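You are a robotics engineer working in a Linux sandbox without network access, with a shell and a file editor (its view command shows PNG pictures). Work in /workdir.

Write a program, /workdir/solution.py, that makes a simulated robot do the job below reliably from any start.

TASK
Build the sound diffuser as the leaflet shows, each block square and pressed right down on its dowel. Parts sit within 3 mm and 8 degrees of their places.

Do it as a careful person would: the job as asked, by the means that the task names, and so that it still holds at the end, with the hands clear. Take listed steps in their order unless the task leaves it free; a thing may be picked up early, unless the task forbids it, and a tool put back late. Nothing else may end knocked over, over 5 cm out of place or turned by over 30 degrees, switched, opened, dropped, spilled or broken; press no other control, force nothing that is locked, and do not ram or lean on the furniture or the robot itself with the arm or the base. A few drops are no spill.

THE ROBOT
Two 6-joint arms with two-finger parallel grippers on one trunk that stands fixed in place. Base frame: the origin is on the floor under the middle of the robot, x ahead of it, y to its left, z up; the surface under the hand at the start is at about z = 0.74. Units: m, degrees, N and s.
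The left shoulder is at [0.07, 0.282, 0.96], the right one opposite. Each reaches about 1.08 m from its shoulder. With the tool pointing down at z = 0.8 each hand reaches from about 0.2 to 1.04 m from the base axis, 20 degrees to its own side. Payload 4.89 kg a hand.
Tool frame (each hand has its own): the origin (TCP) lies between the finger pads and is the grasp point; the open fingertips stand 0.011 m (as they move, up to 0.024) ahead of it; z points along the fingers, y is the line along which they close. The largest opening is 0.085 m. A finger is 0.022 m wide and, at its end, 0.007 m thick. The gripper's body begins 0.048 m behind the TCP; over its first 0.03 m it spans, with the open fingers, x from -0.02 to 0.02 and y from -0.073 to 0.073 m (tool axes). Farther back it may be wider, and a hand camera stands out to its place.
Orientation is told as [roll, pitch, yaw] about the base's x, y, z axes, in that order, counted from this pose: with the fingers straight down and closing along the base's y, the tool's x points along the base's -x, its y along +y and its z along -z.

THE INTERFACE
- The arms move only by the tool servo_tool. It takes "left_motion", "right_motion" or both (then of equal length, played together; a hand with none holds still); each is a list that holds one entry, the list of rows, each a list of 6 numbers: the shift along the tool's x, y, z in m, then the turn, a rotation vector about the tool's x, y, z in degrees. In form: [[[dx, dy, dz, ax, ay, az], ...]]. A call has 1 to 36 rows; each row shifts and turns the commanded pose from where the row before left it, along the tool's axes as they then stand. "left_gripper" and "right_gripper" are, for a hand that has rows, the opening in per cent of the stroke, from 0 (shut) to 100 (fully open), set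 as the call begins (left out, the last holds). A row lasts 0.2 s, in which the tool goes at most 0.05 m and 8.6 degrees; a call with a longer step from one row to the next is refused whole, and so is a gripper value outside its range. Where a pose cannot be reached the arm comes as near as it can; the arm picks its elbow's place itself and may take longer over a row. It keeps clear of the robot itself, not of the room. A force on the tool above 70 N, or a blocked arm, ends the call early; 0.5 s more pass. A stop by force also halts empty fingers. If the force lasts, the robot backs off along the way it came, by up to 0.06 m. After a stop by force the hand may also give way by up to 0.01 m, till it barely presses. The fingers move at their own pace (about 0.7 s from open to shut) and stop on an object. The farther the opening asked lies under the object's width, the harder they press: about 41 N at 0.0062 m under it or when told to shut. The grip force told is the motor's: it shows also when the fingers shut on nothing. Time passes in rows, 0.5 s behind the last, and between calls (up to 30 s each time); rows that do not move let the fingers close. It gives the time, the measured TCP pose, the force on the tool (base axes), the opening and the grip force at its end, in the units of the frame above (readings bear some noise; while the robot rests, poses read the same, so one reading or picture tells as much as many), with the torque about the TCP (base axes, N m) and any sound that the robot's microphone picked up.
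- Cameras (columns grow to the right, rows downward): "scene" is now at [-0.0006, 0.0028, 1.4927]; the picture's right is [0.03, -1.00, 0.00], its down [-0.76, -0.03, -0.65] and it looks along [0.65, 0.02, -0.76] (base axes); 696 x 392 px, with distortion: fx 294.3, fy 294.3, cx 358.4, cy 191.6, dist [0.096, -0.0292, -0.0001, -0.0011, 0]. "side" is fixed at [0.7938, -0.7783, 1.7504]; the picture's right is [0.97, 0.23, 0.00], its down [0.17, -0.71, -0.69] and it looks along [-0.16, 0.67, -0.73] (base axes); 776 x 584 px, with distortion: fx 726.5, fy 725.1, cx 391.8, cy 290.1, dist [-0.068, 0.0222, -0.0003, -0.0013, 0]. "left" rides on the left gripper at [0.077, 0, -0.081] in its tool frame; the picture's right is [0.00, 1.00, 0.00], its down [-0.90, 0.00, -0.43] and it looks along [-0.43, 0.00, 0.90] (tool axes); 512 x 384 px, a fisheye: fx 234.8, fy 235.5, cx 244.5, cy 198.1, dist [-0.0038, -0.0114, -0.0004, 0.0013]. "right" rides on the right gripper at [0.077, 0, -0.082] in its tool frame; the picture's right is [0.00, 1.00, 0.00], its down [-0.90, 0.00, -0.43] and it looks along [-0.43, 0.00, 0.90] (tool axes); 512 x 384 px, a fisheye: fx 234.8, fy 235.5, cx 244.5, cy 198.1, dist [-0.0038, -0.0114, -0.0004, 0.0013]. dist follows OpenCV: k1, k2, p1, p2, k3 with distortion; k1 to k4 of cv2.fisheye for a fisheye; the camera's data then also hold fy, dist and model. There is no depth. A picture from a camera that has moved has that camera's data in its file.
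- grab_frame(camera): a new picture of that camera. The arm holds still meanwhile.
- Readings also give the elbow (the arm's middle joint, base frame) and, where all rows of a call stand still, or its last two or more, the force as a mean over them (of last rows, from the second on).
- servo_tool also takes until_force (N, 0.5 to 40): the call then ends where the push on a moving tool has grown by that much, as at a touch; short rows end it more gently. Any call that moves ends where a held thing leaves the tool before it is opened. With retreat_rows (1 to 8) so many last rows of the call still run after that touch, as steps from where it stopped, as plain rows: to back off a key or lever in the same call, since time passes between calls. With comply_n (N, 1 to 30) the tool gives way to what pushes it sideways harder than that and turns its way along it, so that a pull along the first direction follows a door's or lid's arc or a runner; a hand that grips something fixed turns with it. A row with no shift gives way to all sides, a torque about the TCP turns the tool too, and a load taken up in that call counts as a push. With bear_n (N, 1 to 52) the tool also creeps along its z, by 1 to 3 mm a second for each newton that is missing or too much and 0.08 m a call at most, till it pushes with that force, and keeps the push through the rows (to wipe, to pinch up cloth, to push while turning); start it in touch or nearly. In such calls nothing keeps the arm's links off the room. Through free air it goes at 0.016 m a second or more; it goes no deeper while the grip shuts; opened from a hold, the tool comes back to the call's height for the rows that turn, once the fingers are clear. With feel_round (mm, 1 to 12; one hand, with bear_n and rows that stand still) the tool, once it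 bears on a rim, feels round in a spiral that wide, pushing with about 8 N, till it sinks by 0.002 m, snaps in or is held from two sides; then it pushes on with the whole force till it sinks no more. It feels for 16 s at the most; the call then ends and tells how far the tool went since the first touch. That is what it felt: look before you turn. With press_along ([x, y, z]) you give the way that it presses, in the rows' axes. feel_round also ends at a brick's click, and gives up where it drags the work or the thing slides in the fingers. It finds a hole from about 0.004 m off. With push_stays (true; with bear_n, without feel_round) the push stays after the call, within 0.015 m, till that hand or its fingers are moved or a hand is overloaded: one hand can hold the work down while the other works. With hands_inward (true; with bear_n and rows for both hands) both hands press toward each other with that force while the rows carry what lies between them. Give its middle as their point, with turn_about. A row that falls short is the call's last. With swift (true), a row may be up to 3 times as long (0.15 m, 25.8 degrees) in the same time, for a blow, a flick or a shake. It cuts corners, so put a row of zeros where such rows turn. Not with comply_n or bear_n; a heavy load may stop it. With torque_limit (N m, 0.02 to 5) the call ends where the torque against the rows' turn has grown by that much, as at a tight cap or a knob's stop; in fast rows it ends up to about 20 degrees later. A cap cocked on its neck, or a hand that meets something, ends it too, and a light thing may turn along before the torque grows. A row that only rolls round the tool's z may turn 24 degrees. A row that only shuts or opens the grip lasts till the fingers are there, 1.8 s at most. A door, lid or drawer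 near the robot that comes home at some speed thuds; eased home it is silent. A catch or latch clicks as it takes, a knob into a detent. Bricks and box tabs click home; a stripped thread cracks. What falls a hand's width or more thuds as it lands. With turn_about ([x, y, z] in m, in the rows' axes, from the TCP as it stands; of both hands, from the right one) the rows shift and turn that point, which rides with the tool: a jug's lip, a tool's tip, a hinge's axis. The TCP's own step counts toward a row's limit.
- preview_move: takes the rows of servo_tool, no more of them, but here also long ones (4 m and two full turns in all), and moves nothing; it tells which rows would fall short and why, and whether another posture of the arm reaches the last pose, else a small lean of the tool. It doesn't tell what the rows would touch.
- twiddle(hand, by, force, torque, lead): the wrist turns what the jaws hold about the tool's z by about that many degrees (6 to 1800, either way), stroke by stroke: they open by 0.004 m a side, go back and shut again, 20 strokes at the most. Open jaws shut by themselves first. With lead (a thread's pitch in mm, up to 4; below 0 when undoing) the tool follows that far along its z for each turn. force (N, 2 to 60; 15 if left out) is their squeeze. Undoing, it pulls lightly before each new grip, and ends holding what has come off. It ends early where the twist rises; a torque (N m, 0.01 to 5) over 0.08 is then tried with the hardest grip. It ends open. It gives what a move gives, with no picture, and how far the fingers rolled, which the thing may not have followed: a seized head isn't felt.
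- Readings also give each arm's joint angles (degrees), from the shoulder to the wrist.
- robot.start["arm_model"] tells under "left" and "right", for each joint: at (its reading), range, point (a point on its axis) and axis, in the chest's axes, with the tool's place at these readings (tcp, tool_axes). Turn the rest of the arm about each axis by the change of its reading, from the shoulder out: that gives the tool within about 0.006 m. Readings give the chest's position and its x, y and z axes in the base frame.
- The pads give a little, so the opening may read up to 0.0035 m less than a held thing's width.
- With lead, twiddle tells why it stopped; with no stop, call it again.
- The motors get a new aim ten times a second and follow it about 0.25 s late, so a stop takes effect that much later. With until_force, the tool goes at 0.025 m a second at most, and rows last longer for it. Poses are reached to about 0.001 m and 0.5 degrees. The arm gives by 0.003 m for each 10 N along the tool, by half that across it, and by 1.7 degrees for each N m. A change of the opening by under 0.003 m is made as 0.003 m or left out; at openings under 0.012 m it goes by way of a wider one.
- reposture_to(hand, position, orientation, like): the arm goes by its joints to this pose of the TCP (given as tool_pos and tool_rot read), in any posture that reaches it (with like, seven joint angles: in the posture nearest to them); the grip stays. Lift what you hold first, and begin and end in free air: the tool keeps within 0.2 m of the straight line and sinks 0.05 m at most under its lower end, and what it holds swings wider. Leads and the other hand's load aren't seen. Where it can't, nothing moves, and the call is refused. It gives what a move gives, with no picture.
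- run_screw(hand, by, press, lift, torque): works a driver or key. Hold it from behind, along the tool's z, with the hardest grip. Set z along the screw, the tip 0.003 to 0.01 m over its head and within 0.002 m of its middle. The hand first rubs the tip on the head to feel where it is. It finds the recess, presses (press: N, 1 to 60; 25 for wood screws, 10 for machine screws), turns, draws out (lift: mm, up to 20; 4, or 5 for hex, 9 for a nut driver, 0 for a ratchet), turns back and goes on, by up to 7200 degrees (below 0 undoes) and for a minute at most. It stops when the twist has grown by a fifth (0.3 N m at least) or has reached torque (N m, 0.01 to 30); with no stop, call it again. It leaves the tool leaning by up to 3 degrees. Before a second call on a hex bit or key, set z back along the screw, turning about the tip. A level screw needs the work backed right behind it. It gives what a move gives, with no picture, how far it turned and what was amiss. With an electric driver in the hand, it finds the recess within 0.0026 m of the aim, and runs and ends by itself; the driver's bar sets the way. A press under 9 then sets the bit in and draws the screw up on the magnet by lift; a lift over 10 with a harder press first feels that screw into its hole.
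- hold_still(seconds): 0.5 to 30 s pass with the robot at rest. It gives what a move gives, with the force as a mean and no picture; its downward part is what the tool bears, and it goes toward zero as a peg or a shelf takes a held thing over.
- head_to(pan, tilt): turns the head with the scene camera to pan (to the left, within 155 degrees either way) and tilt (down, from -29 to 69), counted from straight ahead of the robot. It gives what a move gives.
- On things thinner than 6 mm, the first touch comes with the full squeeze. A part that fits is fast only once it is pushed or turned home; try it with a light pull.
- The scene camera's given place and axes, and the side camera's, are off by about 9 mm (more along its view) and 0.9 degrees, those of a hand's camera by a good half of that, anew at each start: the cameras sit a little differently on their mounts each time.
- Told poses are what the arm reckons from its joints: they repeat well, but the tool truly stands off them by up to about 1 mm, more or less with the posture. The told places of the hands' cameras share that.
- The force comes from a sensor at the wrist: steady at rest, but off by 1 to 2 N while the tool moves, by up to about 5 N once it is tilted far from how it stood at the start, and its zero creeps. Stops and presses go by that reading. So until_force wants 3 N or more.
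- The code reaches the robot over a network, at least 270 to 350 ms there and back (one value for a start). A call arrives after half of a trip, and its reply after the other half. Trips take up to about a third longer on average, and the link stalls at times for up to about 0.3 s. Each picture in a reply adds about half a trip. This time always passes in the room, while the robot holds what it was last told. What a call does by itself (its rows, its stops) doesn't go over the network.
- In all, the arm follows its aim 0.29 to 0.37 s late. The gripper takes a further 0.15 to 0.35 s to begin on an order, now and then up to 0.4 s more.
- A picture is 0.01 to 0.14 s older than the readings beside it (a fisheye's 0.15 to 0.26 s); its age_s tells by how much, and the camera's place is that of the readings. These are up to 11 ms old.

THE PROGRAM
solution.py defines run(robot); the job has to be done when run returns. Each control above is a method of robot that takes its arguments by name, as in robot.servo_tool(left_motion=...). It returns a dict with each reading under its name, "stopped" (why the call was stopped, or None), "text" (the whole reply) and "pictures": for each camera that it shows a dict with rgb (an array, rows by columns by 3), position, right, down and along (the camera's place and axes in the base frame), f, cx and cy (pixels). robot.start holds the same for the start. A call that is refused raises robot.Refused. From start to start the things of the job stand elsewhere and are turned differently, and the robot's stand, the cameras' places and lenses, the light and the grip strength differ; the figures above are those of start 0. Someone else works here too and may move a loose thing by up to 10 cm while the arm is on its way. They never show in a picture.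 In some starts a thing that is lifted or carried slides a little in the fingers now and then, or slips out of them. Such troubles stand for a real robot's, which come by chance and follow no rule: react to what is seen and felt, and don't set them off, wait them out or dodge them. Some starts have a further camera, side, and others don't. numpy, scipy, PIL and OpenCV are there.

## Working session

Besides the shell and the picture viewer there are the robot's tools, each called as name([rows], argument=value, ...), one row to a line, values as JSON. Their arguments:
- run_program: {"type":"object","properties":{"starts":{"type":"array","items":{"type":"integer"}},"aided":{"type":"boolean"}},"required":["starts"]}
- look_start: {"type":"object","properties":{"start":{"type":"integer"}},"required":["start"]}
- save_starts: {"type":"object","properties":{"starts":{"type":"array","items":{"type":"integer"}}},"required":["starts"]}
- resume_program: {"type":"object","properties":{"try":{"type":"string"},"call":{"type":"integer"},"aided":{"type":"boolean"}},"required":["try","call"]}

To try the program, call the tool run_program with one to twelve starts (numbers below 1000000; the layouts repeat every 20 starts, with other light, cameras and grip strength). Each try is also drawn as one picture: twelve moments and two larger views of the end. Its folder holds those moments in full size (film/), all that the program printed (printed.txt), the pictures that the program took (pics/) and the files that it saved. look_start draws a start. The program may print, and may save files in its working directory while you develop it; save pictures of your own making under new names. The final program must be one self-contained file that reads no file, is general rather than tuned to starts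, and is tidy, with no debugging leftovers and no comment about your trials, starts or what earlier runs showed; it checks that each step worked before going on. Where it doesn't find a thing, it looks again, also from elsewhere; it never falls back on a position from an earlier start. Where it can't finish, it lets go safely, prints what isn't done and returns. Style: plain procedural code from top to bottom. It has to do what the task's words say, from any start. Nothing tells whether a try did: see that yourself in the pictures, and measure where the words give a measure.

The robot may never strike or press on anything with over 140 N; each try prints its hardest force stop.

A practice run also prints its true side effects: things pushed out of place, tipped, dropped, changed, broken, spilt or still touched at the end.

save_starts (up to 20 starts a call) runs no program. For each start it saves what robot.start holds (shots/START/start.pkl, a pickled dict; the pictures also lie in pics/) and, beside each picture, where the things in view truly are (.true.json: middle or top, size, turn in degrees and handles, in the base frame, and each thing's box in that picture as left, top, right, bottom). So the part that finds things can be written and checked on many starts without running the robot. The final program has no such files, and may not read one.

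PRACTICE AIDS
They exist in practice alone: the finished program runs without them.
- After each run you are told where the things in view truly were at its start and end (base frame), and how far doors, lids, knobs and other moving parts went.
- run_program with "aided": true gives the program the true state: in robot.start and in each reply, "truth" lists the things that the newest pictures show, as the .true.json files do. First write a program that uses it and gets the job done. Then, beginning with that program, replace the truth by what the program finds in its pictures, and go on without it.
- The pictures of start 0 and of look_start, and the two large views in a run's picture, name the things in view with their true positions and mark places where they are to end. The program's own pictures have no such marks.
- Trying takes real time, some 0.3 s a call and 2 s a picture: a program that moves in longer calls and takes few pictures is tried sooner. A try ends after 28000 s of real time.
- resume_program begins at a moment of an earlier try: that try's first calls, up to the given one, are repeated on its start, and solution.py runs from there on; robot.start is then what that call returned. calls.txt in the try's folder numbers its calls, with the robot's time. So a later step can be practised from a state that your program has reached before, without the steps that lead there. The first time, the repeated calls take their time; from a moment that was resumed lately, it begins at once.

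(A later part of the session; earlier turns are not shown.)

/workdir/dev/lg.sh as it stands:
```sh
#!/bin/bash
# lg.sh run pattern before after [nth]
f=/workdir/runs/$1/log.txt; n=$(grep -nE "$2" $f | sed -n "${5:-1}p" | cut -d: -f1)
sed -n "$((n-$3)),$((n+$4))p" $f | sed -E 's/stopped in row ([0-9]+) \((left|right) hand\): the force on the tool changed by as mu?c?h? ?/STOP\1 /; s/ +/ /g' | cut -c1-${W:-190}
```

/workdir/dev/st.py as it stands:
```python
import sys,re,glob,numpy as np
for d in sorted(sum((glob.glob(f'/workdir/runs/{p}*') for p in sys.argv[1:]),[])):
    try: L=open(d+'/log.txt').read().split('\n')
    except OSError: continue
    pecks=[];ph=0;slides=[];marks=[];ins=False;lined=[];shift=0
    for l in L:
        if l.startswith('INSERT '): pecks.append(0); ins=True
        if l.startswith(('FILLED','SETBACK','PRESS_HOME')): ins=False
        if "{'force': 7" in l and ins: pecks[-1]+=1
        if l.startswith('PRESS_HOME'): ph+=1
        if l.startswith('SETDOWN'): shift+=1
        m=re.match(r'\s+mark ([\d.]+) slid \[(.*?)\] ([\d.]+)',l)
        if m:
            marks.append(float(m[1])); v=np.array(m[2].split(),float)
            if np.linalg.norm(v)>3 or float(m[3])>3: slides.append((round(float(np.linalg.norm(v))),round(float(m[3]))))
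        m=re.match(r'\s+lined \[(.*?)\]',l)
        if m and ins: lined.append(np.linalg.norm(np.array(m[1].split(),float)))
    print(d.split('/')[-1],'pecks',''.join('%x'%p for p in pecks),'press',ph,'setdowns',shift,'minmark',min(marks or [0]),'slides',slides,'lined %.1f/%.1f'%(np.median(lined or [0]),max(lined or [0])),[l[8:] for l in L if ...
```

run_program(starts=[2,3,4,6,7,8,9,10], aided=true)

```text
start 2: the program ran to its end; ended at 1161 s after 541 calls; force stops 0; side effects: none; picture: runs/010_start2/film.png
truly, at the start (base frame, m): yellow diffuser block middle [0.622, 0.326, 0.755], turned -89.0 degrees; yellow diffuser block middle [0.557, 0.079, 0.755], turned -60.0 degrees; yellow diffuser block middle [0.636, 0.476, 0.755], turned 114.0 degrees; orange diffuser block middle [0.748, 0.443, 0.767], turned -95.0 degrees; orange diffuser block middle [0.715, -0.011, 0.759], turned 89.0 degrees; orange diffuser block middle [0.566, 0.456, 0.759], turned 96.0 degrees; orange diffuser block middle [0.644, -0.079, 0.759], turned -92.0 degrees; teal diffuser block middle [0.798, 0.521, 0.78], turned -120.0 degrees; teal diffuser block middle [0.791, -0.147, 0.78], turned -105.0 degrees; teal diffuser block middle [0.725, 0.337, 0.78], turned -99.0 degrees; teal diffuser block middle [0.724, 0.055, 0.759], turned 174.0 degrees; grey diffuser block middle [0.787, 0.308, 0.792], turned -79.0 degrees; grey diffuser block middle [0.809, 0.078, 0.792], turned -103.0 degrees; grey diffuser block middle [0.81, 0.408, 0.792], turned -104.0 degrees; grey diffuser block middle [0.821, -0.028, 0.792], turned -88.0 degrees
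truly, at the end (base frame, m): yellow diffuser block middle [0.737, 0.13, 0.767], turned -90.0 degrees; yellow diffuser block middle [0.657, 0.21, 0.767], turned 0.0 degrees; yellow diffuser block middle [0.697, 0.25, 0.767], turned 91.0 degrees; orange diffuser block middle [0.777, 0.17, 0.779], turned -90.0 degrees; orange diffuser block middle [0.697, 0.13, 0.779], turned 90.0 degrees; orange diffuser block middle [0.657, 0.25, 0.78], turned 90.0 degrees; orange diffuser block middle [0.737, 0.21, 0.779], turned 90.0 degrees; teal diffuser block middle [0.798, 0.521, 0.78], turned -120.0 degrees; teal diffuser block middle [0.791, -0.147, 0.78], turned -105.0 degrees; teal diffuser block middle [0.415, 0.09, 0.78], turned -90.0 degrees; teal diffuser block middle [0.724, 0.055, 0.759], turned 174.0 degrees; grey diffuser block middle [0.787, 0.308, 0.792], turned -79.0 degrees; grey diffuser block middle [0.809, 0.078, 0.792], turned -103.0 degrees; grey diffuser block middle [0.81, 0.408, 0.792], turned -104.0 degrees; grey diffuser block middle [0.821, -0.028, 0.792], turned -88.0 degrees; fuse middle [0.629, -0.425, 0.76], turned 90.0 degrees
Looking again: the fingers didn't close on the block's faces.
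Looking again: a block didn't go onto its dowel.
Looking again: a block didn't go onto its dowel.
Looking again: a block didn't go onto its dowel.
Looking again: a block didn't go onto its dowel.
Looking again: a block didn't go onto its dowel.
Looking again: a block didn't go onto its dowel.
Looking again: a block didn't go onto its dowel.
Looking again: a block didn't go onto its dowel.
Not done: the teal block in row 1, column 1.
Not done: the teal block in row 2, column 3.
Not done: the teal block in row 3, column 2.
Not done: the teal block in row 4, column 4.
Not done: the grey block in row 1, column 2.
Not done: the grey block in row 1, column 4.
Not done: the grey block in row 2, column 1.
Not done: the grey block in row 4, column 3.
calls 541 pics 141 real 1226

start 3: the program ran to its end; ended at 865 s after 392 calls; force stops 0; side effects: none; picture: runs/010_start3/film.png
truly, at the start (base frame, m): yellow diffuser block middle [0.609, 0.319, 0.755], turned -118.0 degrees; yellow diffuser block middle [0.693, -0.059, 0.755], turned 168.0 degrees; yellow diffuser block middle [0.67, 0.42, 0.755], turned -101.0 degrees; orange diffuser block middle [0.801, 0.438, 0.767], turned -98.0 degrees; orange diffuser block middle [0.767, -0.045, 0.767], turned -56.0 degrees; orange diffuser block middle [0.869, 0.492, 0.759], turned 11.0 degrees; orange diffuser block middle [0.661, -0.119, 0.767], turned -95.0 degrees; teal diffuser block middle [0.917, 0.426, 0.78], turned -90.0 degrees; teal diffuser block middle [0.896, -0.132, 0.759], turned -144.0 degrees; teal diffuser block middle [0.755, 0.349, 0.78], turned -97.0 degrees; teal diffuser block middle [0.701, 0.075, 0.78], turned -121.0 degrees; grey diffuser block middle [0.886, 0.354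, 0.792], turned -75.0 degrees; grey diffuser block middle [0.839, 0.057, 0.759], turned 8.0 degrees; grey diffuser block middle [0.816, 0.343, 0.792], turned -83.0 degrees; grey diffuser block middle [0.856, -0.02, 0.792], turned -84.0 degrees; preamp valve middle [0.715, -0.392, 0.775], turned -90.0 degrees
truly, at the end (base frame, m): yellow diffuser block middle [0.747, 0.25, 0.767], turned -90.0 degrees; yellow diffuser block middle [0.707, 0.21, 0.767], turned -90.0 degrees; yellow diffuser block middle [0.787, 0.13, 0.767], turned -90.0 degrees; orange diffuser block middle [0.827, 0.17, 0.78], turned -90.0 degrees; orange diffuser block middle [0.747, 0.13, 0.78], turned 0.0 degrees; orange diffuser block middle [0.707, 0.25, 0.78], turned 90.0 degrees; orange diffuser block middle [0.787, 0.21, 0.779], turned -90.0 degrees; teal diffuser block middle [0.747, 0.21, 0.792], turned -180.0 degrees; teal diffuser block middle [0.707, 0.13, 0.792], turned 90.0 degrees; teal diffuser block middle [0.827, 0.25, 0.792], turned -90.0 degrees; teal diffuser block middle [0.787, 0.17, 0.792], turned -90.0 degrees; grey diffuser block middle [0.827, 0.13, 0.805], turned -90.0 degrees; grey diffuser block middle [0.708, 0.17, 0.805], turned 90.0 degrees; grey diffuser block middle [0.827, 0.21, 0.805], turned -90.0 degrees; grey diffuser block middle [0.787, 0.25, 0.805], turned 180.0 degrees; preamp valve middle [0.715, -0.392, 0.775], turned -90.0 degrees
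Looking again: a block slipped out of the fingers.
All fifteen blocks are pressed home.
calls 392 pics 71 real 906

start 4: the program ran to its end; ended at 1130 s after 506 calls; force stops 0; side effects: none; picture: runs/010_start4/film.png
truly, at the start (base frame, m): yellow diffuser block middle [0.501, 0.169, 0.755], turned -104.0 degrees; yellow diffuser block middle [0.504, 0.036, 0.755], turned 48.0 degrees; yellow diffuser block middle [0.577, 0.238, 0.755], turned -98.0 degrees; orange diffuser block middle [0.705, 0.346, 0.767], turned -94.0 degrees; orange diffuser block middle [0.598, -0.16, 0.759], turned 87.0 degrees; orange diffuser block middle [0.652, 0.491, 0.759], turned -26.0 degrees; orange diffuser block middle [0.584, -0.256, 0.759], turned -20.0 degrees; teal diffuser block middle [0.851, 0.431, 0.759], turned -159.0 degrees; teal diffuser block middle [0.892, -0.218, 0.78], turned -64.0 degrees; teal diffuser block middle [0.685, 0.231, 0.759], turned -137.0 degrees; teal diffuser block middle [0.703, -0.069, 0.759], turned 137.0 degrees; grey diffuser block middle [0.766, 0.235, 0.792], turned -85.0 degrees; grey diffuser block middle [0.821, -0.061, 0.792], turned -89.0 degrees; grey diffuser block middle [0.82, 0.327, 0.792], turned -93.0 degrees; grey diffuser block middle [0.794, -0.127, 0.792], turned -94.0 degrees; diffuser leaflet middle [0.971, 0.147, 0.873], turned -88.0 degrees
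truly, at the end (base frame, m): yellow diffuser block middle [0.657, 0.11, 0.767], turned -90.0 degrees; yellow diffuser block middle [0.697, 0.15, 0.767], turned 90.0 degrees; yellow diffuser block middle [0.737, 0.03, 0.767], turned -90.0 degrees; orange diffuser block middle [0.777, 0.07, 0.779], turned -90.0 degrees; orange diffuser block middle [0.697, 0.03, 0.779], turned 90.0 degrees; orange diffuser block middle [0.657, 0.15, 0.78], turned 90.0 degrees; orange diffuser block middle [0.737, 0.11, 0.78], turned 90.0 degrees; teal diffuser block middle [0.657, 0.03, 0.792], turned 90.0 degrees; teal diffuser block middle [0.697, 0.11, 0.792], turned -90.0 degrees; teal diffuser block middle [0.737, 0.07, 0.792], turned 90.0 degrees; teal diffuser block middle [0.777, 0.15, 0.792], turned 90.0 degrees; grey diffuser block middle [0.777, 0.03, 0.804], turned -90.0 degrees; grey diffuser block middle [0.737, 0.15, 0.804], turned -90.0 degrees; grey diffuser block middle [0.778, 0.11, 0.805], turned -90.0 degrees; grey diffuser block middle [0.657, 0.07, 0.805], turned 180.0 degrees; fuse middle [0.629, -0.525, 0.76], turned 90.0 degrees
Looking again: one of the yellow blocks isn't where it was.
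All fifteen blocks are pressed home.
calls 506 pics 93 real 1215

start 6: the program ran to its end; ended at 1009 s after 449 calls; force stops 0; side effects: none; picture: runs/010_start6/film.png
truly, at the start (base frame, m): yellow diffuser block middle [0.569, 0.214, 0.755], turned -177.0 degrees; yellow diffuser block middle [0.515, 0.06, 0.755], turned -118.0 degrees; yellow diffuser block middle [0.644, 0.309, 0.755], turned -60.0 degrees; orange diffuser block middle [0.707, 0.319, 0.767], turned -97.0 degrees; orange diffuser block middle [0.635, -0.132, 0.759], turned -97.0 degrees; orange diffuser block middle [0.743, 0.402, 0.759], turned -57.0 degrees; orange diffuser block middle [0.707, -0.219, 0.759], turned -73.0 degrees; teal diffuser block middle [0.855, 0.422, 0.759], turned -154.0 degrees; teal diffuser block middle [0.816, -0.2, 0.78], turned -81.0 degrees; teal diffuser block middle [0.573, 0.13, 0.78], turned -16.0 degrees; teal diffuser block middle [0.815, -0.019, 0.78], turned -80.0 degrees; grey diffuser block middle [0.781, 0.225, 0.759], turned 150.0 degrees; grey diffuser block middle [0.816, -0.079, 0.792], turned -93.0 degrees; grey diffuser block middle [0.771, 0.325, 0.792], turned -95.0 degrees; grey diffuser block middle [0.807, -0.137, 0.792], turned -81.0 degrees
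truly, at the end (base frame, m): yellow diffuser block middle [0.697, 0.15, 0.767], turned -90.0 degrees; yellow diffuser block middle [0.657, 0.11, 0.767], turned 180.0 degrees; yellow diffuser block middle [0.737, 0.03, 0.767], turned -90.0 degrees; orange diffuser block middle [0.777, 0.07, 0.779], turned -90.0 degrees; orange diffuser block middle [0.737, 0.11, 0.779], turned 90.0 degrees; orange diffuser block middle [0.657, 0.15, 0.78], turned 90.0 degrees; orange diffuser block middle [0.697, 0.03, 0.779], turned 90.0 degrees; teal diffuser block middle [0.697, 0.11, 0.792], turned 90.0 degrees; teal diffuser block middle [0.657, 0.03, 0.792], turned 0.0 degrees; teal diffuser block middle [0.777, 0.15, 0.792], turned 0.0 degrees; teal diffuser block middle [0.737, 0.07, 0.792], turned 0.0 degrees; grey diffuser block middle [0.737, 0.15, 0.805], turned 90.0 degrees; grey diffuser block middle [0.777, 0.03, 0.804], turned -90.0 degrees; grey diffuser block middle [0.777, 0.11, 0.805], turned -90.0 degrees; grey diffuser block middle [0.657, 0.07, 0.805], turned 180.0 degrees; preamp valve middle [0.665, -0.492, 0.775], turned -90.0 degrees
All fifteen blocks are pressed home.
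calls 449 pics 76 real 1084

start 7: the program ran to its end; ended at 1239 s after 609 calls; force stops 0; side effects: none; picture: runs/010_start7/film.png
truly, at the start (base frame, m): yellow diffuser block middle [0.578, 0.221, 0.755], turned -69.0 degrees; yellow diffuser block middle [0.508, 0.016, 0.755], turned 17.0 degrees; yellow diffuser block middle [0.56, 0.343, 0.755], turned -125.0 degrees; orange diffuser block middle [0.651, 0.306, 0.767], turned -112.0 degrees; orange diffuser block middle [0.494, -0.102, 0.759], turned -83.0 degrees; orange diffuser block middle [0.592, 0.408, 0.767], turned -82.0 degrees; orange diffuser block middle [0.67, -0.165, 0.759], turned 157.0 degrees; teal diffuser block middle [0.73, 0.405, 0.759], turned -139.0 degrees; teal diffuser block middle [0.801, -0.237, 0.759], turned 52.0 degrees; teal diffuser block middle [0.639, 0.24, 0.78], turned -88.0 degrees; teal diffuser block middle [0.646, -0.088, 0.78], turned -81.0 degrees; grey diffuser block middle [0.717, 0.202, 0.792], turned -13.0 degrees; grey diffuser block middle [0.735, -0.039, 0.759], turned -24.0 degrees; grey diffuser block middle [0.719, 0.3, 0.792], turned -107.0 degrees; grey diffuser block middle [0.752, -0.126, 0.792], turned -66.0 degrees; preamp valve middle [0.615, -0.492, 0.775], turned -90.0 degrees
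truly, at the end (base frame, m): yellow diffuser block middle [0.687, 0.03, 0.767], turned -90.0 degrees; yellow diffuser block middle [0.647, 0.15, 0.767], turned 90.0 degrees; yellow diffuser block middle [0.607, 0.11, 0.767], turned -180.0 degrees; orange diffuser block middle [0.607, 0.15, 0.78], turned -180.0 degrees; orange diffuser block middle [0.647, 0.03, 0.78], turned 90.0 degrees; orange diffuser block middle [0.727, 0.07, 0.779], turned -90.0 degrees; orange diffuser block middle [0.687, 0.11, 0.78], turned 90.0 degrees; teal diffuser block middle [0.73, 0.405, 0.759], turned -139.0 degrees; teal diffuser block middle [0.801, -0.237, 0.759], turned 52.0 degrees; teal diffuser block middle [0.367, -0.009, 0.78], turned -90.0 degrees; teal diffuser block middle [0.646, -0.088, 0.78], turned -81.0 degrees; grey diffuser block middle [0.717, 0.202, 0.792], turned -13.0 degrees; grey diffuser block middle [0.737, -0.042, 0.759], turned -23.0 degrees; grey diffuser block middle [0.719, 0.3, 0.792], turned -107.0 degrees; grey diffuser block middle [0.752, -0.126, 0.792], turned -66.0 degrees; preamp valve middle [0.615, -0.492, 0.775], turned -90.0 degrees
Looking again: a block didn't go onto its dowel.
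Looking again: a block didn't go onto its dowel.
Looking again: a block didn't go onto its dowel.
Looking again: a block didn't go onto its dowel.
Looking again: a block didn't go onto its dowel.
Looking again: a block didn't go onto its dowel.
Looking again: a block didn't go onto its dowel.
Looking again: a block didn't go onto its dowel.
Looking again: a block didn't go onto its dowel.
Looking again: a block didn't go onto its dowel.
Looking again: a block didn't go onto its dowel.
Not done: the teal block in row 1, column 1.
Not done: the teal block in row 2, column 3.
Not done: the teal block in row 3, column 2.
Not done: the teal block in row 4, column 4.
Not done: the grey block in row 1, column 2.
Not done: the grey block in row 1, column 4.
Not done: the grey block in row 2, column 1.
Not done: the grey block in row 4, column 3.
calls 609 pics 165 real 1341

start 8: the program ran to its end; ended at 1851 s after 790 calls; force stops 0; side effects: none; picture: runs/010_start8/film.png
truly, at the start (base frame, m): yellow diffuser block middle [0.451, 0.115, 0.755], turned -72.0 degrees; yellow diffuser block middle [0.499, -0.002, 0.755], turned -57.0 degrees; yellow diffuser block middle [0.492, 0.245, 0.755], turned -99.0 degrees; orange diffuser block middle [0.658, 0.317, 0.767], turned -87.0 degrees; orange diffuser block middle [0.556, -0.142, 0.767], turned -126.0 degrees; orange diffuser block middle [0.797, 0.48, 0.759], turned 132.0 degrees; orange diffuser block middle [0.64, -0.197, 0.759], turned -105.0 degrees; teal diffuser block middle [0.768, 0.332, 0.759], turned -33.0 degrees; teal diffuser block middle [0.738, -0.268, 0.759], turned -4.0 degrees; teal diffuser block middle [0.67, 0.259, 0.78], turned -79.0 degrees; teal diffuser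 block middle [0.641, -0.032, 0.761], turned -105.0 degrees; grey diffuser block middle [0.733, 0.244, 0.792], turned -116.0 degrees; grey diffuser block middle [0.735, -0.076, 0.792], turned -83.0 degrees; grey diffuser block middle [0.657, 0.379, 0.792], turned -87.0 degrees; grey diffuser block middle [0.738, -0.141, 0.792], turned -96.0 degrees; diffuser leaflet middle [0.888, 0.051, 0.873], turned -85.0 degrees
truly, at the end (base frame, m): yellow diffuser block middle [0.607, 0.11, 0.767], turned -90.0 degrees; yellow diffuser block middle [0.647, 0.15, 0.767], turned 0.0 degrees; yellow diffuser block middle [0.687, 0.03, 0.767], turned -90.0 degrees; orange diffuser block middle [0.687, 0.11, 0.779], turned -180.0 degrees; orange diffuser block middle [0.727, 0.07, 0.78], turned -90.0 degrees; orange diffuser block middle [0.607, 0.15, 0.78], turned 90.0 degrees; orange diffuser block middle [0.647, 0.03, 0.78], turned 90.0 degrees; teal diffuser block middle [0.688, 0.07, 0.792], turned 90.0 degrees; teal diffuser block middle [0.647, 0.11, 0.792], turned 90.0 degrees; teal diffuser block middle [0.727, 0.15, 0.792], turned -90.0 degrees; teal diffuser block middle [0.607, 0.03, 0.792], turned 90.0 degrees; grey diffuser block middle [0.728, 0.11, 0.805], turned -90.0 degrees; grey diffuser block middle [0.728, 0.03, 0.805], turned 0.0 degrees; grey diffuser block middle [0.608, 0.07, 0.805], turned -90.0 degrees; grey diffuser block middle [0.688, 0.15, 0.805], turned 180.0 degrees; preamp valve middle [0.615, -0.492, 0.775], turned -90.0 degrees
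Looking again: a block slipped out of the fingers.
Looking again: no place to set a block down.
Looking again: a block slipped out of the fingers.
Looking again: a block slipped out of the fingers.
Looking again: a block slipped out of the fingers.
Looking again: one of the teal blocks doesn't look as it should.
Looking again: a block slipped out of the fingers.
Looking again: a block slipped out of the fingers.
Looking again: a block slipped out of the fingers.
Looking again: a block slipped out of the fingers.
Looking again: one of the grey blocks doesn't look as it should.
All fifteen blocks are pressed home.
calls 790 pics 199 real 1937

start 9: the program ran to its end; ended at 1546 s after 666 calls; force stops 0; side effects: none; picture: runs/010_start9/film.png
truly, at the start (base frame, m): yellow diffuser block middle [0.465, 0.121, 0.755], turned 114.0 degrees; yellow diffuser block middle [0.489, -0.004, 0.755], turned -86.0 degrees; yellow diffuser block middle [0.465, 0.287, 0.755], turned -83.0 degrees; orange diffuser block middle [0.583, 0.314, 0.767], turned -95.0 degrees; orange diffuser block middle [0.612, -0.183, 0.767], turned -103.0 degrees; orange diffuser block middle [0.589, 0.433, 0.767], turned -65.0 degrees; orange diffuser block middle [0.641, -0.303, 0.759], turned -105.0 degrees; teal diffuser block middle [0.68, 0.427, 0.759], turned -34.0 degrees; teal diffuser block middle [0.694, -0.228, 0.78], turned -75.0 degrees; teal diffuser block middle [0.568, 0.257, 0.78], turned -85.0 degrees; teal diffuser block middle [0.601, -0.07, 0.78], turned -72.0 degrees; grey diffuser block middle [0.679, 0.251, 0.792], turned -89.0 degrees; grey diffuser block middle [0.68, -0.055, 0.792], turned -95.0 degrees; grey diffuser block middle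 [0.686, 0.318, 0.792], turned -94.0 degrees; grey diffuser block middle [0.743, -0.149, 0.759], turned -165.0 degrees; diffuser leaflet middle [0.852, 0.131, 0.873], turned -83.0 degrees
truly, at the end (base frame, m): yellow diffuser block middle [0.557, 0.11, 0.767], turned 90.0 degrees; yellow diffuser block middle [0.597, 0.15, 0.767], turned -90.0 degrees; yellow diffuser block middle [0.637, 0.03, 0.767], turned -90.0 degrees; orange diffuser block middle [0.638, 0.11, 0.78], turned -179.0 degrees; orange diffuser block middle [0.677, 0.07, 0.78], turned -90.0 degrees; orange diffuser block middle [0.597, 0.03, 0.78], turned -180.0 degrees; orange diffuser block middle [0.557, 0.15, 0.78], turned 90.0 degrees; teal diffuser block middle [0.557, 0.03, 0.792], turned 90.0 degrees; teal diffuser block middle [0.597, 0.11, 0.792], turned -90.0 degrees; teal diffuser block middle [0.677, 0.15, 0.792], turned -90.0 degrees; teal diffuser block middle [0.637, 0.07, 0.792], turned -89.0 degrees; grey diffuser block middle [0.678, 0.11, 0.805], turned -90.0 degrees; grey diffuser block middle [0.637, 0.15, 0.805], turned -90.0 degrees; grey diffuser block middle [0.678, 0.03, 0.805], turned -90.0 degrees; grey diffuser block middle [0.367, 0.039, 0.759], turned 90.0 degrees; preamp valve middle [0.565, -0.492, 0.775], turned -90.0 degrees
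Looking again: one of the yellow blocks isn't where it was.
Looking again: a block slipped out of the fingers.
Looking again: a block slipped out of the fingers.
Looking again: a block slipped out of the fingers.
Looking again: the arm fell short.
Looking again: the arm fell short.
Looking again: the arm fell short.
Looking again: the arm fell short.
Looking again: the arm fell short.
Looking again: the arm fell short.
Looking again: the arm fell short.
Looking again: the arm fell short.
Not done: the grey block in row 4, column 3.
calls 666 pics 179 real 1570

start 10: the program ran to its end; ended at 1047 s after 478 calls; force stops 0; side effects: none; picture: runs/010_start10/film.png
truly, at the start (base frame, m): yellow diffuser block middle [0.535, 0.17, 0.755], turned -60.0 degrees; yellow diffuser block middle [0.598, -0.026, 0.755], turned -127.0 degrees; yellow diffuser block middle [0.497, 0.328, 0.755], turned -85.0 degrees; orange diffuser block middle [0.703, 0.401, 0.767], turned -94.0 degrees; orange diffuser block middle [0.699, -0.107, 0.767], turned -122.0 degrees; orange diffuser block middle [0.605, 0.513, 0.759], turned 114.0 degrees; orange diffuser block middle [0.63, -0.223, 0.759], turned -51.0 degrees; teal diffuser block middle [0.838, 0.465, 0.759], turned -172.0 degrees; teal diffuser block middle [0.846, -0.171, 0.759], turned 137.0 degrees; teal diffuser block middle [0.701, 0.308, 0.78], turned -92.0 degrees; teal diffuser block middle [0.704, -0.017, 0.78], turned -99.0 degrees; grey diffuser block middle [0.78, 0.276, 0.759], turned 28.0 degrees; grey diffuser block middle [0.788, 0.021, 0.759], turned -9.0 degrees; grey diffuser block middle [0.768, 0.368, 0.792], turned -109.0 degrees; grey diffuser block middle [0.824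, -0.078, 0.792], turned -93.0 degrees; preamp valve middle [0.665, -0.442, 0.775], turned -90.0 degrees
truly, at the end (base frame, m): yellow diffuser block middle [0.657, 0.16, 0.767], turned -90.0 degrees; yellow diffuser block middle [0.697, 0.2, 0.767], turned -90.0 degrees; yellow diffuser block middle [0.737, 0.08, 0.767], turned -90.0 degrees; orange diffuser block middle [0.737, 0.16, 0.78], turned -90.0 degrees; orange diffuser block middle [0.777, 0.12, 0.779], turned -90.0 degrees; orange diffuser block middle [0.657, 0.2, 0.78], turned 91.0 degrees; orange diffuser block middle [0.697, 0.08, 0.779], turned 90.0 degrees; teal diffuser block middle [0.697, 0.16, 0.792], turned 90.0 degrees; teal diffuser block middle [0.657, 0.08, 0.792], turned 90.0 degrees; teal diffuser block middle [0.777, 0.2, 0.792], turned -89.0 degrees; teal diffuser block middle [0.737, 0.12, 0.792], turned -90.0 degrees; grey diffuser block middle [0.657, 0.12, 0.805], turned 90.0 degrees; grey diffuser block middle [0.777, 0.08, 0.804], turned 90.0 degrees; grey diffuser block middle [0.777, 0.16, 0.805], turned -90.0 degrees; grey diffuser block middle [0.737, 0.2, 0.804], turned -180.0 degrees; preamp valve middle [0.665, -0.442, 0.775], turned -90.0 degrees
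Looking again: the fingers met something on the way down.
All fifteen blocks are pressed home.
calls 478 pics 86 real 1104
```

```bash
cd /workdir; python dev/st.py 010 | sed -E 's/\[["'"'"'].*//' ; W=150 dev/lg.sh 010_start2 "INSERT \(0, 0" 0 22 1 | grep -vE "^ [0-9]+ l 2 "; W=150 dev/lg.sh 010_start2 "didn't go onto" 8 0 1| grep -vE "^ [0-9]+ l 2 "
```

```text
010_start10 pecks 000000000000000 press 0 setdowns 13 minmark 1.75 slides [] lined 0.6/1.0 
010_start2 pecks 000000000000000 press 0 setdowns 14 minmark 1.71 slides [(4, 3)] lined 0.6/1.0 
010_start3 pecks 000000000000000 press 0 setdowns 8 minmark 1.78 slides [(7, 1)] lined 0.5/1.0 
010_start4 pecks 000000000000000 press 0 setdowns 15 minmark 1.73 slides [] lined 0.5/0.9 
010_start6 pecks 000000000000000 press 0 setdowns 13 minmark 1.66 slides [] lined 0.4/1.1 []
010_start7 pecks 000000000000000000 press 0 setdowns 16 minmark 1.71 slides [(4, 1), (13, 0), (4, 0), (5, 0)] lined 0.4/1.3 
010_start8 pecks 00000000000000000 press 0 setdowns 20 minmark 1.59 slides [(9, 13), (3, 2), (4, 0), (3, 5)] lined 0.4/0.9 
010_start9 pecks 000000000000000 press 0 setdowns 8 minmark 1.76 slides [] lined 0.7/0.9 
INSERT (0, 0)
 261 l 9 [778.2 249.5 907.9] [-0.1 0. 0.2] F [ 1.1 1.2 -0.8] g38.4 t585/604
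 262 pic 55 left
 mark 1.93 slid [0.1 0.3 0. ] 0.3
 HOLD True [ 1.2 0.3 43.9] [ 0.2 -0.1 -57.3] err [-1. 0.7 0. ] (yaw -90.0 tilt 0)
SETBACK a block didn't go onto its dowel
SETDOWN foot
 264 l 14 [468.5 138.7 854.2] [-0.2 0.2 0.2] F [ 0.4 0.9 -1.3] g38.4 t591/612
 265 pic 56 left
 mark 1.86 slid [-0.1 0.1 0.1] 0.1
 HOLD True [ 1. 0.4 44. ] [ 0.3 -0.1 -57.3] err [-0.7 -0.1 0.2] (yaw -90.0 tilt 0)
 266 l 3 [468.4 138.8 836.8] [-0.2 0.2 0.2] F [ 0.1 0.9 -1.4] g38.4 t593/615
 267 l 14 {'force': 4} [468.8 138.7 824.6] [-0.1 0.2 0.2] F [0.5 0.5 0. ] g38.4 STOP7 t595/617
 268 l 1 {'ipper': 71} [468.8 138.7 824.6] [-0.1 0.2 0.2] F [ 0.8 0.7 -0.5] g60.5 t596/619
 269 l 4 [468.2 138.7 875.4] [-0.1 0.2 0.2] F [ 1. 0.5 -0.9] g60.5 t598/620
 270 l 1 {'ipper': 71} [468.2 138.7 875.4] [-0.1 0.2 0.2] F [ 1.1 0.4 -1.2] g60.5 t600/621
 271 l 5 [468.5 138.9 942.3] [-0.1 0.2 0.2] F [ 0.4 -0.6 -1.5] g60.5 t602/622
 272 l 14 {'ipper': 100} [ 745.1 190.2 1078.7] [0. 7.9 0.1] F [ 0.2 0.5 -1.2] g85.3 t605/625
 273 pic 57 left
 274 l 11 {'ipper': 100} [ 865. 468.4 1001. ] [0.6 2.2 0. ] F [ 0. 0.9 -1.1] g85.3 t609/628
 275 pic 58 left
 276 l 9 {'ipper': 100} [759.5 505.2 978. ] [ 9.3 -7.4 39.5] F [1.2 1.4 1.3] g85.3 t612/632
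 259 l 1 {'ipper': 0} [726.1 336.7 824.3] [ 0. -0.1 -9.2] F [ 0.3 0.7 -0.5] g38.4 t580/598
 260 l 4 [725.2 336.6 875.1] [ 0. -0.1 -9.2] F [-0.2 0.9 -1.8] g38.4 t582/600
INSERT (0, 0)
 261 l 9 [778.2 249.5 907.9] [-0.1 0. 0.2] F [ 1.1 1.2 -0.8] g38.4 t585/604
 262 pic 55 left
 mark 1.93 slid [0.1 0.3 0. ] 0.3
 HOLD True [ 1.2 0.3 43.9] [ 0.2 -0.1 -57.3] err [-1. 0.7 0. ] (yaw -90.0 tilt 0)
SETBACK a block didn't go onto its dowel
```

```bash
cd /workdir; W=150 dev/lg.sh 010_start7 "didn't go onto" 30 0 1| grep -vE "^ [0-9]+ l 2 "; grep -nE "^(INSERT|SETBACK|FILLED)" runs/010_start7/log.txt | head -24 | tr '\n' ' '
```

```text
 yellow [559.9 343. 755.2] up1.00 h0 1.89 err [-0.1 -0. 0.2] (yaw -125.0 tilt 0) 
 grey [ 752. -126. 792.5] up1.00 h0 1.86 err [ 0. -0. 0.5] (yaw -66.0 tilt 0) 
 teal [646.4 -87.6 779.8] up1.00 h0 1.85 err [ 0.4 0.4 -0.2] (yaw -81.0 tilt 0) 
 teal [729.4 404.4 759.6] up0.00 h0 1.89 err [-0.6 -0.6 0.6] (yaw -139.0 tilt 90) 
 teal [638.9 239.6 779.9] up1.00 h0 1.78 err [-0.1 -0.4 -0.1] (yaw -88.0 tilt 0) 
 orange [ 494.3 -102.9 758.6] up-0.00 h-1 1.88 err [ 0.3 -0.9 -0.4] (yaw -83.0 tilt 90) 
 yellow [578. 220.3 755. ] up1.00 h0 1.92 err [-0. -0.7 -0. ] (yaw -69.0 tilt 0) 
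 yellow [507.7 16. 754.7] up1.00 h0 1.81 err [-0.3 0. -0.3] (yaw 17.0 tilt 0) 
 orange [591.4 408.2 767.3] up1.00 h0 1.81 err [-0.6 0.2 0.3] (yaw -82.0 tilt 0) 
 teal [ 801. -237.1 759.3] up0.00 h0 1.92 err [-0. -0.1 0.3] (yaw 52.0 tilt 90) 
 orange [ 669.8 -165.4 759.2] up0.00 h0 1.93 err [-0.2 -0.4 0.2] (yaw 157.0 tilt 90) 
 orange [650.3 305.6 767.7] up1.00 h0 1.79 err [-0.7 -0.4 0.7] (yaw -112.0 tilt 0)
PICK left yellow [578. 220.3 755. ] up1.00 [ 0.1 -0. 20.5] 0.06
 35 r 11 [ 420.1 -418.9 1050.2] [0.2 0.1 0.1] F [ 1. -0.1 -0.3] g85.1 t88/106
 36 l 11 {'ipper': 71} [577.3 219.9 824.7] [ 0. 0.3 20.7] F [-0.1 -0.4 0.3] g60.3 t91/108
 37 pic 16 left
 scene [(0.95, 'o', 40), (1.0, 'o', 59)]
 fit 0.80 share 1.00 moved [ 0. 0.3 -0.1] [-0. -0. -0.1] err [-0.1 -0.4 0. ] (yaw -69.0 tilt 0)
 38 l 3 [578.9 221. 810.6] [ 0. 0.2 20.7] F [-0.2 0.4 0.2] g60.3 t93/111
 39 l 3 [577.6 220.7 801.1] [ 0. 0.2 20.7] F [0. 0. 0.3] g60.3 t94/112
 lined [-0.4 0.1] corr [-0.1 0. ]
 40 l 7 {'force': 5} [577.3 221.2 773.7] [ 0. 0.3 20.7] F [ 0. 0.5 -0.2] g60.3 t97/114
 41 l 1 {'ipper': 0} [577.4 221.2 773.9] [ 0. 0.3 20.7] F [0.2 0.4 0.1] g38.5 t99/116
 42 l 4 [577.6 221.1 824.1] [ 0. 0.3 20.7] F [ 0.1 0. -0.5] g38.5 t101/118
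INSERT (1, 3)
 43 l 11 [686.7 29.7 815.5] [-0.1 0.4 0.3] F [-0.4 0. -0.2] g38.5 t104/123
 44 pic 17 left
 mark 1.90 slid [ 0.7 0.1 -0.1] 0.4
 HOLD True [ 0.3 0.1 18.8] [ 0.8 0. -57.3] err [-0.8 -0.2 -0.3] (yaw -90.0 tilt 0)
SETBACK a block didn't go onto its dowel
69:INSERT (1, 3) 75:SETBACK a block didn't go onto its dowel 135:INSERT (1, 3) 141:SETBACK a block didn't go onto its dowel 202:INSERT (1, 3) 208:SETBACK a block didn't go onto its dowel 269:INSERT (1, 3) 281:FILLED (1, 3) 293:INSERT (2, 0) 305:FILLED (2, 0) 317:INSERT (3, 1) 329:FILLED (3, 1) 341:INSERT (0, 2) 353:FILLED (0, 2) 417:INSERT (1, 1) 429:FILLED (1, 1) 481:INSERT (2, 3) 493:FILLED (2, 3) 526:INSERT (3, 0) 538:FILLED (3, 0) 550:INSERT (0, 0) 556:SETBACK a block didn't go onto its dowel 610:INSERT (0, 0) 616:SETBACK a block didn't go onto its dowel 
```

```bash
cd /workdir; W=200 dev/lg.sh 010_start9 "fell short" 12 3 1; echo; for k in 1 2 3; do W=170 dev/lg.sh 010_start9 "slipped" 6 0 $k; echo; done
```

```text
 461 l 14 {'force': 4} [367. 39.9 774.3] [ 0. -0.2 -90. ] F [-0.5 -0.1 1.4] g38.3 STOP6 t1012/1060
 462 l 1 {'ipper': 71} [367. 39.9 774.4] [ 0. -0.3 -90. ] F [-0.5 -0.1 0.7] g60.4 t1014/1062
 463 l 4 [366.8 39.8 833.5] [ 0. -0.2 -90. ] F [-0.3 -0.4 -1.4] g60.4 t1016/1064
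 464 l 30 {'ipper': 100} [367.1 -26.9 866.6] [ 0.2 -25.1 89.9] F [ 1.7 0.4 -0.3] g85.1 t1023/1070
 465 pic 101 left
 scene [(1.0, 'g', 64)]
 fit 0.91 share 1.00 moved [ 0.5 0.3 -0.3] [ 0.1 -0. 0.1] err [-0.1 -0.5 -0.3] (yaw 90.0 tilt 90)
HOLE 1 [[[6.12], [0.35]], [[2.76], [-0.06]]]
PICK right grey [366.9 38.5 758.7] up0.00 staged [-0. 55. 89.8] 0.06
 466 l 22 [ 417. 309.3 1050.6] [-0.2 -0.1 0.1] F [-0.9 -1.2 1.1] g85.1 t1029/1076
 467 r 26 {'ipper': 71} [ 370.6 36.6 1049.4] [-10.1 49.3 76.8] F [-0.4 1.1 2.2] g60.4 t1034/1080
 468 r 7 {'ipper': 71} [ 370.7 36.1 1049.5] [-10.1 49.2 76.7] F [-0.5 1.4 2. ] g60.4 t1035/1082
SETBACK the arm fell short
 469 r 19 [ 421.6 -418.9 1050.3] [-0.1 0. 0.5] F [-0.4 0.1 0.4] g60.4 t1040/1085
 470 l 11 {'ipper': 100} [ 645. 89.2 1077.3] [ 0. 8.2 -0.2] F [-0.3 0.4 -0.2] g85.1 t1043/1088
 471 pic 102 left

 lined [ 0.1 -0.8] corr [-2.3 -0.3]
 276 l 9 {'force': 5} [682.7 425.5 775.2] [ 0.2 11.9 -33.4] F [0.5 0. 0.5] g60.4 t612/644
 277 l 1 {'ipper': 0} [682.9 425.5 775.3] [ 0.1 11.9 -33.4] F [-0.3 0.5 3.2] g38.3 t614/646
 278 l 4 [682.5 425.5 834.3] [ 0.1 11.9 -33.4] F [ 0. 0.3 -0.9] g38.3 t616/648
SETDOWN side
 279 l 17 [493.8 213.7 858.6] [ 0.5 10.6 -64.1] F [0.9 0.2 0.2] g20.5 stopped in row 9 (left hand): the held thing left the tool; the comman t619/652
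SETBACK a block slipped out of the fingers

 304 l 3 [544.3 275.4 819.2] [ 0. 0. -64.9] F [ 0.2 -0.4 1.2] g60.4 t675/712
 305 l 3 [544.2 276.4 808.9] [ 0. 0. -64.9] F [-0.3 0.7 0.4] g60.4 t677/714
 lined [-0.3 0.5] corr [0.3 0.4]
 306 l 9 {'force': 5} [544.7 276.4 773.9] [ 0. 0. -64.9] F [-0.7 0.2 1. ] g60.4 t680/716
 307 l 1 {'ipper': 0} [544.7 276.4 774. ] [ 0. 0. -64.9] F [-0.6 0.3 0.7] g38.3 t682/717
 308 l 4 [544.4 276.5 833.4] [ 0.1 -0.1 -64.9] F [-0.1 0.3 -1.3] g0.0 stopped in row 4 (left hand): the held thing left the tool; the comman t683/719
SETBACK a block slipped out of the fingers

 lined [0.2 0.3] corr [-0.4 1.5]
 363 l 7 {'force': 5} [317.6 40.9 823.8] [ 0. -0.2 0.1] F [-0.3 0.1 1. ] g60.4 t800/833
 364 l 1 {'ipper': 0} [317.8 39.8 824.1] [-0.1 -0.2 0.1] F [-0.4 0.8 0. ] g38.3 t802/835
 365 l 4 [317.4 40.3 874.9] [-0.1 -0.2 0.1] F [ 0.2 0.4 -0.7] g38.3 t804/838
INSERT (3, 3)
 366 l 11 [499.3 32. 935.4] [ 0. -0.2 0.1] F [-0.2 0.5 1. ] g7.9 stopped in row 8 (left hand): the held thing left the tool; the comman ['heard: thud'] t806/840
SETBACK a block slipped out of the fingers
```

```bash
cd /workdir; grep -nE "^(INSERT|SETBACK|FILLED|PICK|SETDOWN|BLOCKS)" runs/010_start8/log.txt | sed -E 's/ +/ /g; s/\[[^]]*\] 0.0[56]//; s/SETBACK/!!/' | cut -d: -f2 | cut -c1-60 | tr '\n' '|' | cut -c1-3800
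```

```text
BLOCKS 15 |PICK left yellow [492.5 245.1 755.1] up1.00 |INSERT (1, 3)|FILLED (1, 3)|PICK left yellow [499.5 -1.9 755.2] up1.00 |INSERT (2, 0)|!! a block slipped out of the fingers|BLOCKS 15 |BLOCKS 15 |PICK left yellow [647.3 141.6 774.8] up0.84 |SETDOWN foot|!! no place to set a block down|SETDOWN foot|!! no place to set a block down|SETDOWN foot|!! no place to set a block down|BLOCKS 15 |PICK left yellow [366.4 -9.2 755. ] up1.00 |INSERT (2, 0)|FILLED (2, 0)|PICK left yellow [450.9 114.4 755.3] up1.00 |INSERT (3, 1)|FILLED (3, 1)|PICK left orange [ 556.6 -142.1 766.9] up1.00 |INSERT (0, 2)|FILLED (0, 2)|PICK left orange [658.2 317.2 768.2] up1.00 |INSERT (1, 1)|FILLED (1, 1)|PICK left orange [ 640.7 -197.8 759. ] up0.00 |PICK left orange [ 640.4 -197.9 759. ] up-0.00 |!! a block slipped out of the fingers|BLOCKS 15 |PICK left orange [ 642. -194.2 759.4] up-0.00 |SETDOWN side|!! a block slipped out of the fingers|BLOCKS 15 |PICK left orange [459.5 -4.7 759.1] up0.00 |SETDOWN side|PICK left orange [416.2 40.2 759.4] up0.00 staged |SETDOWN foot|PICK left orange [367.1 39.7 767.9] up1.00 staged |INSERT (2, 3)|FILLED (2, 3)|PICK left orange [796.5 479.6 760. ] up0.00 |SETDOWN side|PICK left orange [416. 40.3 759.3] up0.00 staged |SETDOWN foot|PICK left orange [365.9 41.3 767.9] up1.00 staged |INSERT (3, 0)|FILLED (3, 0)|PICK left teal [669.8 258.4 780.5] up1.00 |INSERT (0, 0)|FILLED (0, 0)|PICK left teal [768.1 331.9 759.7] up-0.00 |SETDOWN side|!! a block slipped out of the fingers|BLOCKS 15 |PICK left teal [419.6 44.3 759.3] up0.00 |SETDOWN side|PICK left teal [416.3 41.5 759.3] up0.00 staged |SETDOWN foot|PICK left teal [365.5 41. 780.4] up1.00 staged |INSERT (1, 2)|FILLED (1, 2)|PICK left teal [ 738.2 -268.7 759. ] up0.00 |SETDOWN side|PICK left teal [415.7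 39. 759.4] up0.00 staged |SETDOWN foot|PICK left teal [365.7 37.8 780.4] up1.00 staged |INSERT (2, 1)|FILLED (2, 1)|PICK left teal [641. -32.1 761.3] up-0.00 |!! one of the teal blocks doesn't look as it should|BLOCKS 15 |PICK left teal [641.1 -31.9 761.9] up0.00 |SETDOWN side|PICK left teal [416.4 38.6 759.4] up-0.00 staged |SETDOWN foot|PICK left teal [366.7 39.2 780.4] up1.00 staged |INSERT (3, 3)|FILLED (3, 3)|PICK left grey [656.7 378.8 792.8] up1.00 |INSERT (0, 1)|!! a block slipped out of the fingers|BLOCKS 15 |PICK left grey [733.7 243.8 793.1] up1.00 |INSERT (0, 1)|FILLED (0, 1)|PICK left grey [735.2 -76.4 792.9] up1.00 |INSERT (0, 3)|FILLED (0, 3)|PICK left grey [ 738.3 -141.6 792.8] up1.00 |SETDOWN foot|!! a block slipped out of the fingers|BLOCKS 15 |PICK left grey [426. 25. 792.8] up1.00 |INSERT (1, 0)|FILLED (1, 0)|PICK left grey [651.6 447.3 759.4] up-0.00 |SETDOWN side|PICK left grey [415.8 40.6 759.4] up0.00 staged |SETDOWN foot|PICK left grey [366.1 39.6 792.9] up1.00 staged |!! a block slipped out of the fingers|BLOCKS 15 |PICK left grey [365.2 121. 759.7] up0.00 |!! a block slipped out of the fingers|BLOCKS 15 |PICK left grey [363. 120.7 759.7] up0.00 |!! one of the grey blocks doesn't look as it should|BLOCKS 15 |PICK left grey [359.3 39. 759.1] up0.00 |SETDOWN side|PICK left grey [416.2 90.1 759.4] up-0.00 staged |SETDOWN foot|PICK left grey [417.1 -10.6 792.9] up1.00 staged |INSERT (3, 2)|FILLED (3, 2)|
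```

```bash
cd /workdir; grep -h "PICK right" runs/0{09,10}_start*/log.txt | cut -c1-90 | uniq; W=150 dev/lg.sh 010_start8 "no place" 17 0 1 | grep -vE "^ [0-9]+ l [23] "; W=150 dev/lg.sh 010_start8 "teal blocks doesn" 3 0 1;  grep -E "teal \[641" runs/010_start8/log.txt | head -3; sed -i "s/\"{'force': 7\" in l/\"{'force': 9\" in l/" dev/st.py; python dev/st.py 010 | cut -c1-45
```

```text
PICK right teal [ 844.1 -159.3  759.5] up-0.00  [  0.   12.  -28.8] 0.06
PICK right teal [ 816.2 -203.3  779.2] up1.00  [ 0.1  0.  -8.3] 0.06
PICK right orange [ 773.4 -306.3  757.1] up0.00  [  0.    0.  -73.6] 0.06
PICK right teal [ 927.3 -222.   757.5] up-0.00  [  0.1   0.  124.8] 0.06
PICK right teal [ 741.8 -224.1  759.5] up0.00  [ 0.   0.  36.1] 0.06
PICK right teal [ 846.7 -170.1  758.4] up-0.00  [ -0.   12.  -43.1] 0.06
PICK right teal [ 896.2 -132.1  759.6] up0.00  [ 0.  0. 36.] 0.06
PICK right teal [ 893.  -217.3  778.3] up1.00  [ 0.   0.  26.8] 0.06
PICK right teal [ 816.8 -200.8  779.5] up1.00  [  0.    0.  -80.8] 0.06
PICK right grey [366.9  38.5 758.7] up0.00 staged [-0.  55.  89.8] 0.06
PICK right grey [366.9  39.7 758.4] up0.00 staged [-0.  55.  89.7] 0.06
PICK right grey [366.8  39.6 758.7] up0.00 staged [ 0.1 55.  89.8] 0.06
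PICK right grey [366.7  39.7 758.5] up0.00 staged [-0.  55.  89.8] 0.06
PICK right grey [366.9  40.1 758.4] up0.00 staged [ 0.  55.  89.8] 0.06
PICK right grey [366.8  39.9 758.6] up0.00 staged [-0.1 55.  89.8] 0.06
PICK right grey [366.8  39.6 758.6] up-0.00 staged [-0.1 55.  89.6] 0.06
PICK right grey [366.8  39.5 758.6] up0.00 staged [ 0.  55.  89.9] 0.06
 yellow [647.3 141.6 774.8] up0.84 h0 1.89 err [ 0.3 -0.4 -0.2] (yaw 0.0 tilt 34)
PICK left yellow [647.3 141.6 774.8] up0.84 [ 0.2 0. -89.7] 0.06
 93 l 5 {'ipper': 71} [646.3 142.2 853.3] [ 0.2 -0.1 -89.9] F [0.4 0.1 0.9] g60.4 t236/277
 94 pic 34 left
 scene [(0.56, 'y', 64), (0.97, 't', 61)]
 fit 0.95 share 1.00 moved [-0.2 -0.2 -0.1] [0. 0. 0.1] err [ 0. -0.6 -0.1] (yaw 0.0 tilt 34)
 lined [-0.1 -0.1] corr [ 1.2 -0.6]
 97 l 9 {'force': 5} [647.1 141.3 790.1] [ 0.2 -0.2 -89.9] F [0.1 0. 0.8] g60.4 t243/283
 98 l 1 {'ipper': 0} [647.1 141. 790.1] [ 0.1 0.2 -89.9] F [-0.1 -0.5 0.2] g38.4 t245/285
 99 l 5 [647.6 141. 853.1] [ 0.1 0.2 -89.9] F [ 0.4 -0.7 0. ] g38.4 t247/288
SETDOWN foot
 100 l 11 [366.3 -1.5 798.3] [ 0. -32.4 -90.3] F [-0.4 -2.4 -0.8] g38.4 t250/292
 101 pic 35 left
 mark 1.59 slid [-2.1 -0.2 8.3] 12.9
 HOLD True [-1.8 -0.2 23.6] [-40.8 0.1 -40.3] err [ 0. -6.6 -5.7] (yaw 0.0 tilt 1)
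SETBACK no place to set a block down
 466 pic 114 left
 scene [(0.98, 't', 64)]
 fit 0.43 share 0.97 moved [ 0.1 -0.2 0. ] [-0. -0.3 0.8] err [-0.1 -0.3 0.2] (yaw -105.0 tilt 90)
SETBACK one of the teal blocks doesn't look as it should
    teal [641.1 -32.3 761.1] up0.00 h0 1.61 err [ 0.1 -0.3  0.1] (yaw -105.0 tilt 90) 
    teal [641.2 -32.2 761.1] up-0.00 h0 1.63 err [ 0.2 -0.2  0.1] (yaw -105.0 tilt 90) 
    teal [641.3 -32.2 761.1] up-0.00 h0 1.62 err [ 0.3 -0.2  0.1] (yaw -105.0 tilt 90) 
010_start10 pecks 111111111111121 press 0 set
010_start2 pecks 111111100000000 press 0 setd
010_start3 pecks 121111111111121 press 0 setd
010_start4 pecks 111111111111121 press 0 setd
010_start6 pecks 111111111111121 press 0 setd
010_start7 pecks 000111111100000000 press 0 s
010_start8 pecks 10111111111101121 press 0 se
010_start9 pecks 112111111101112 press 0 setd
```

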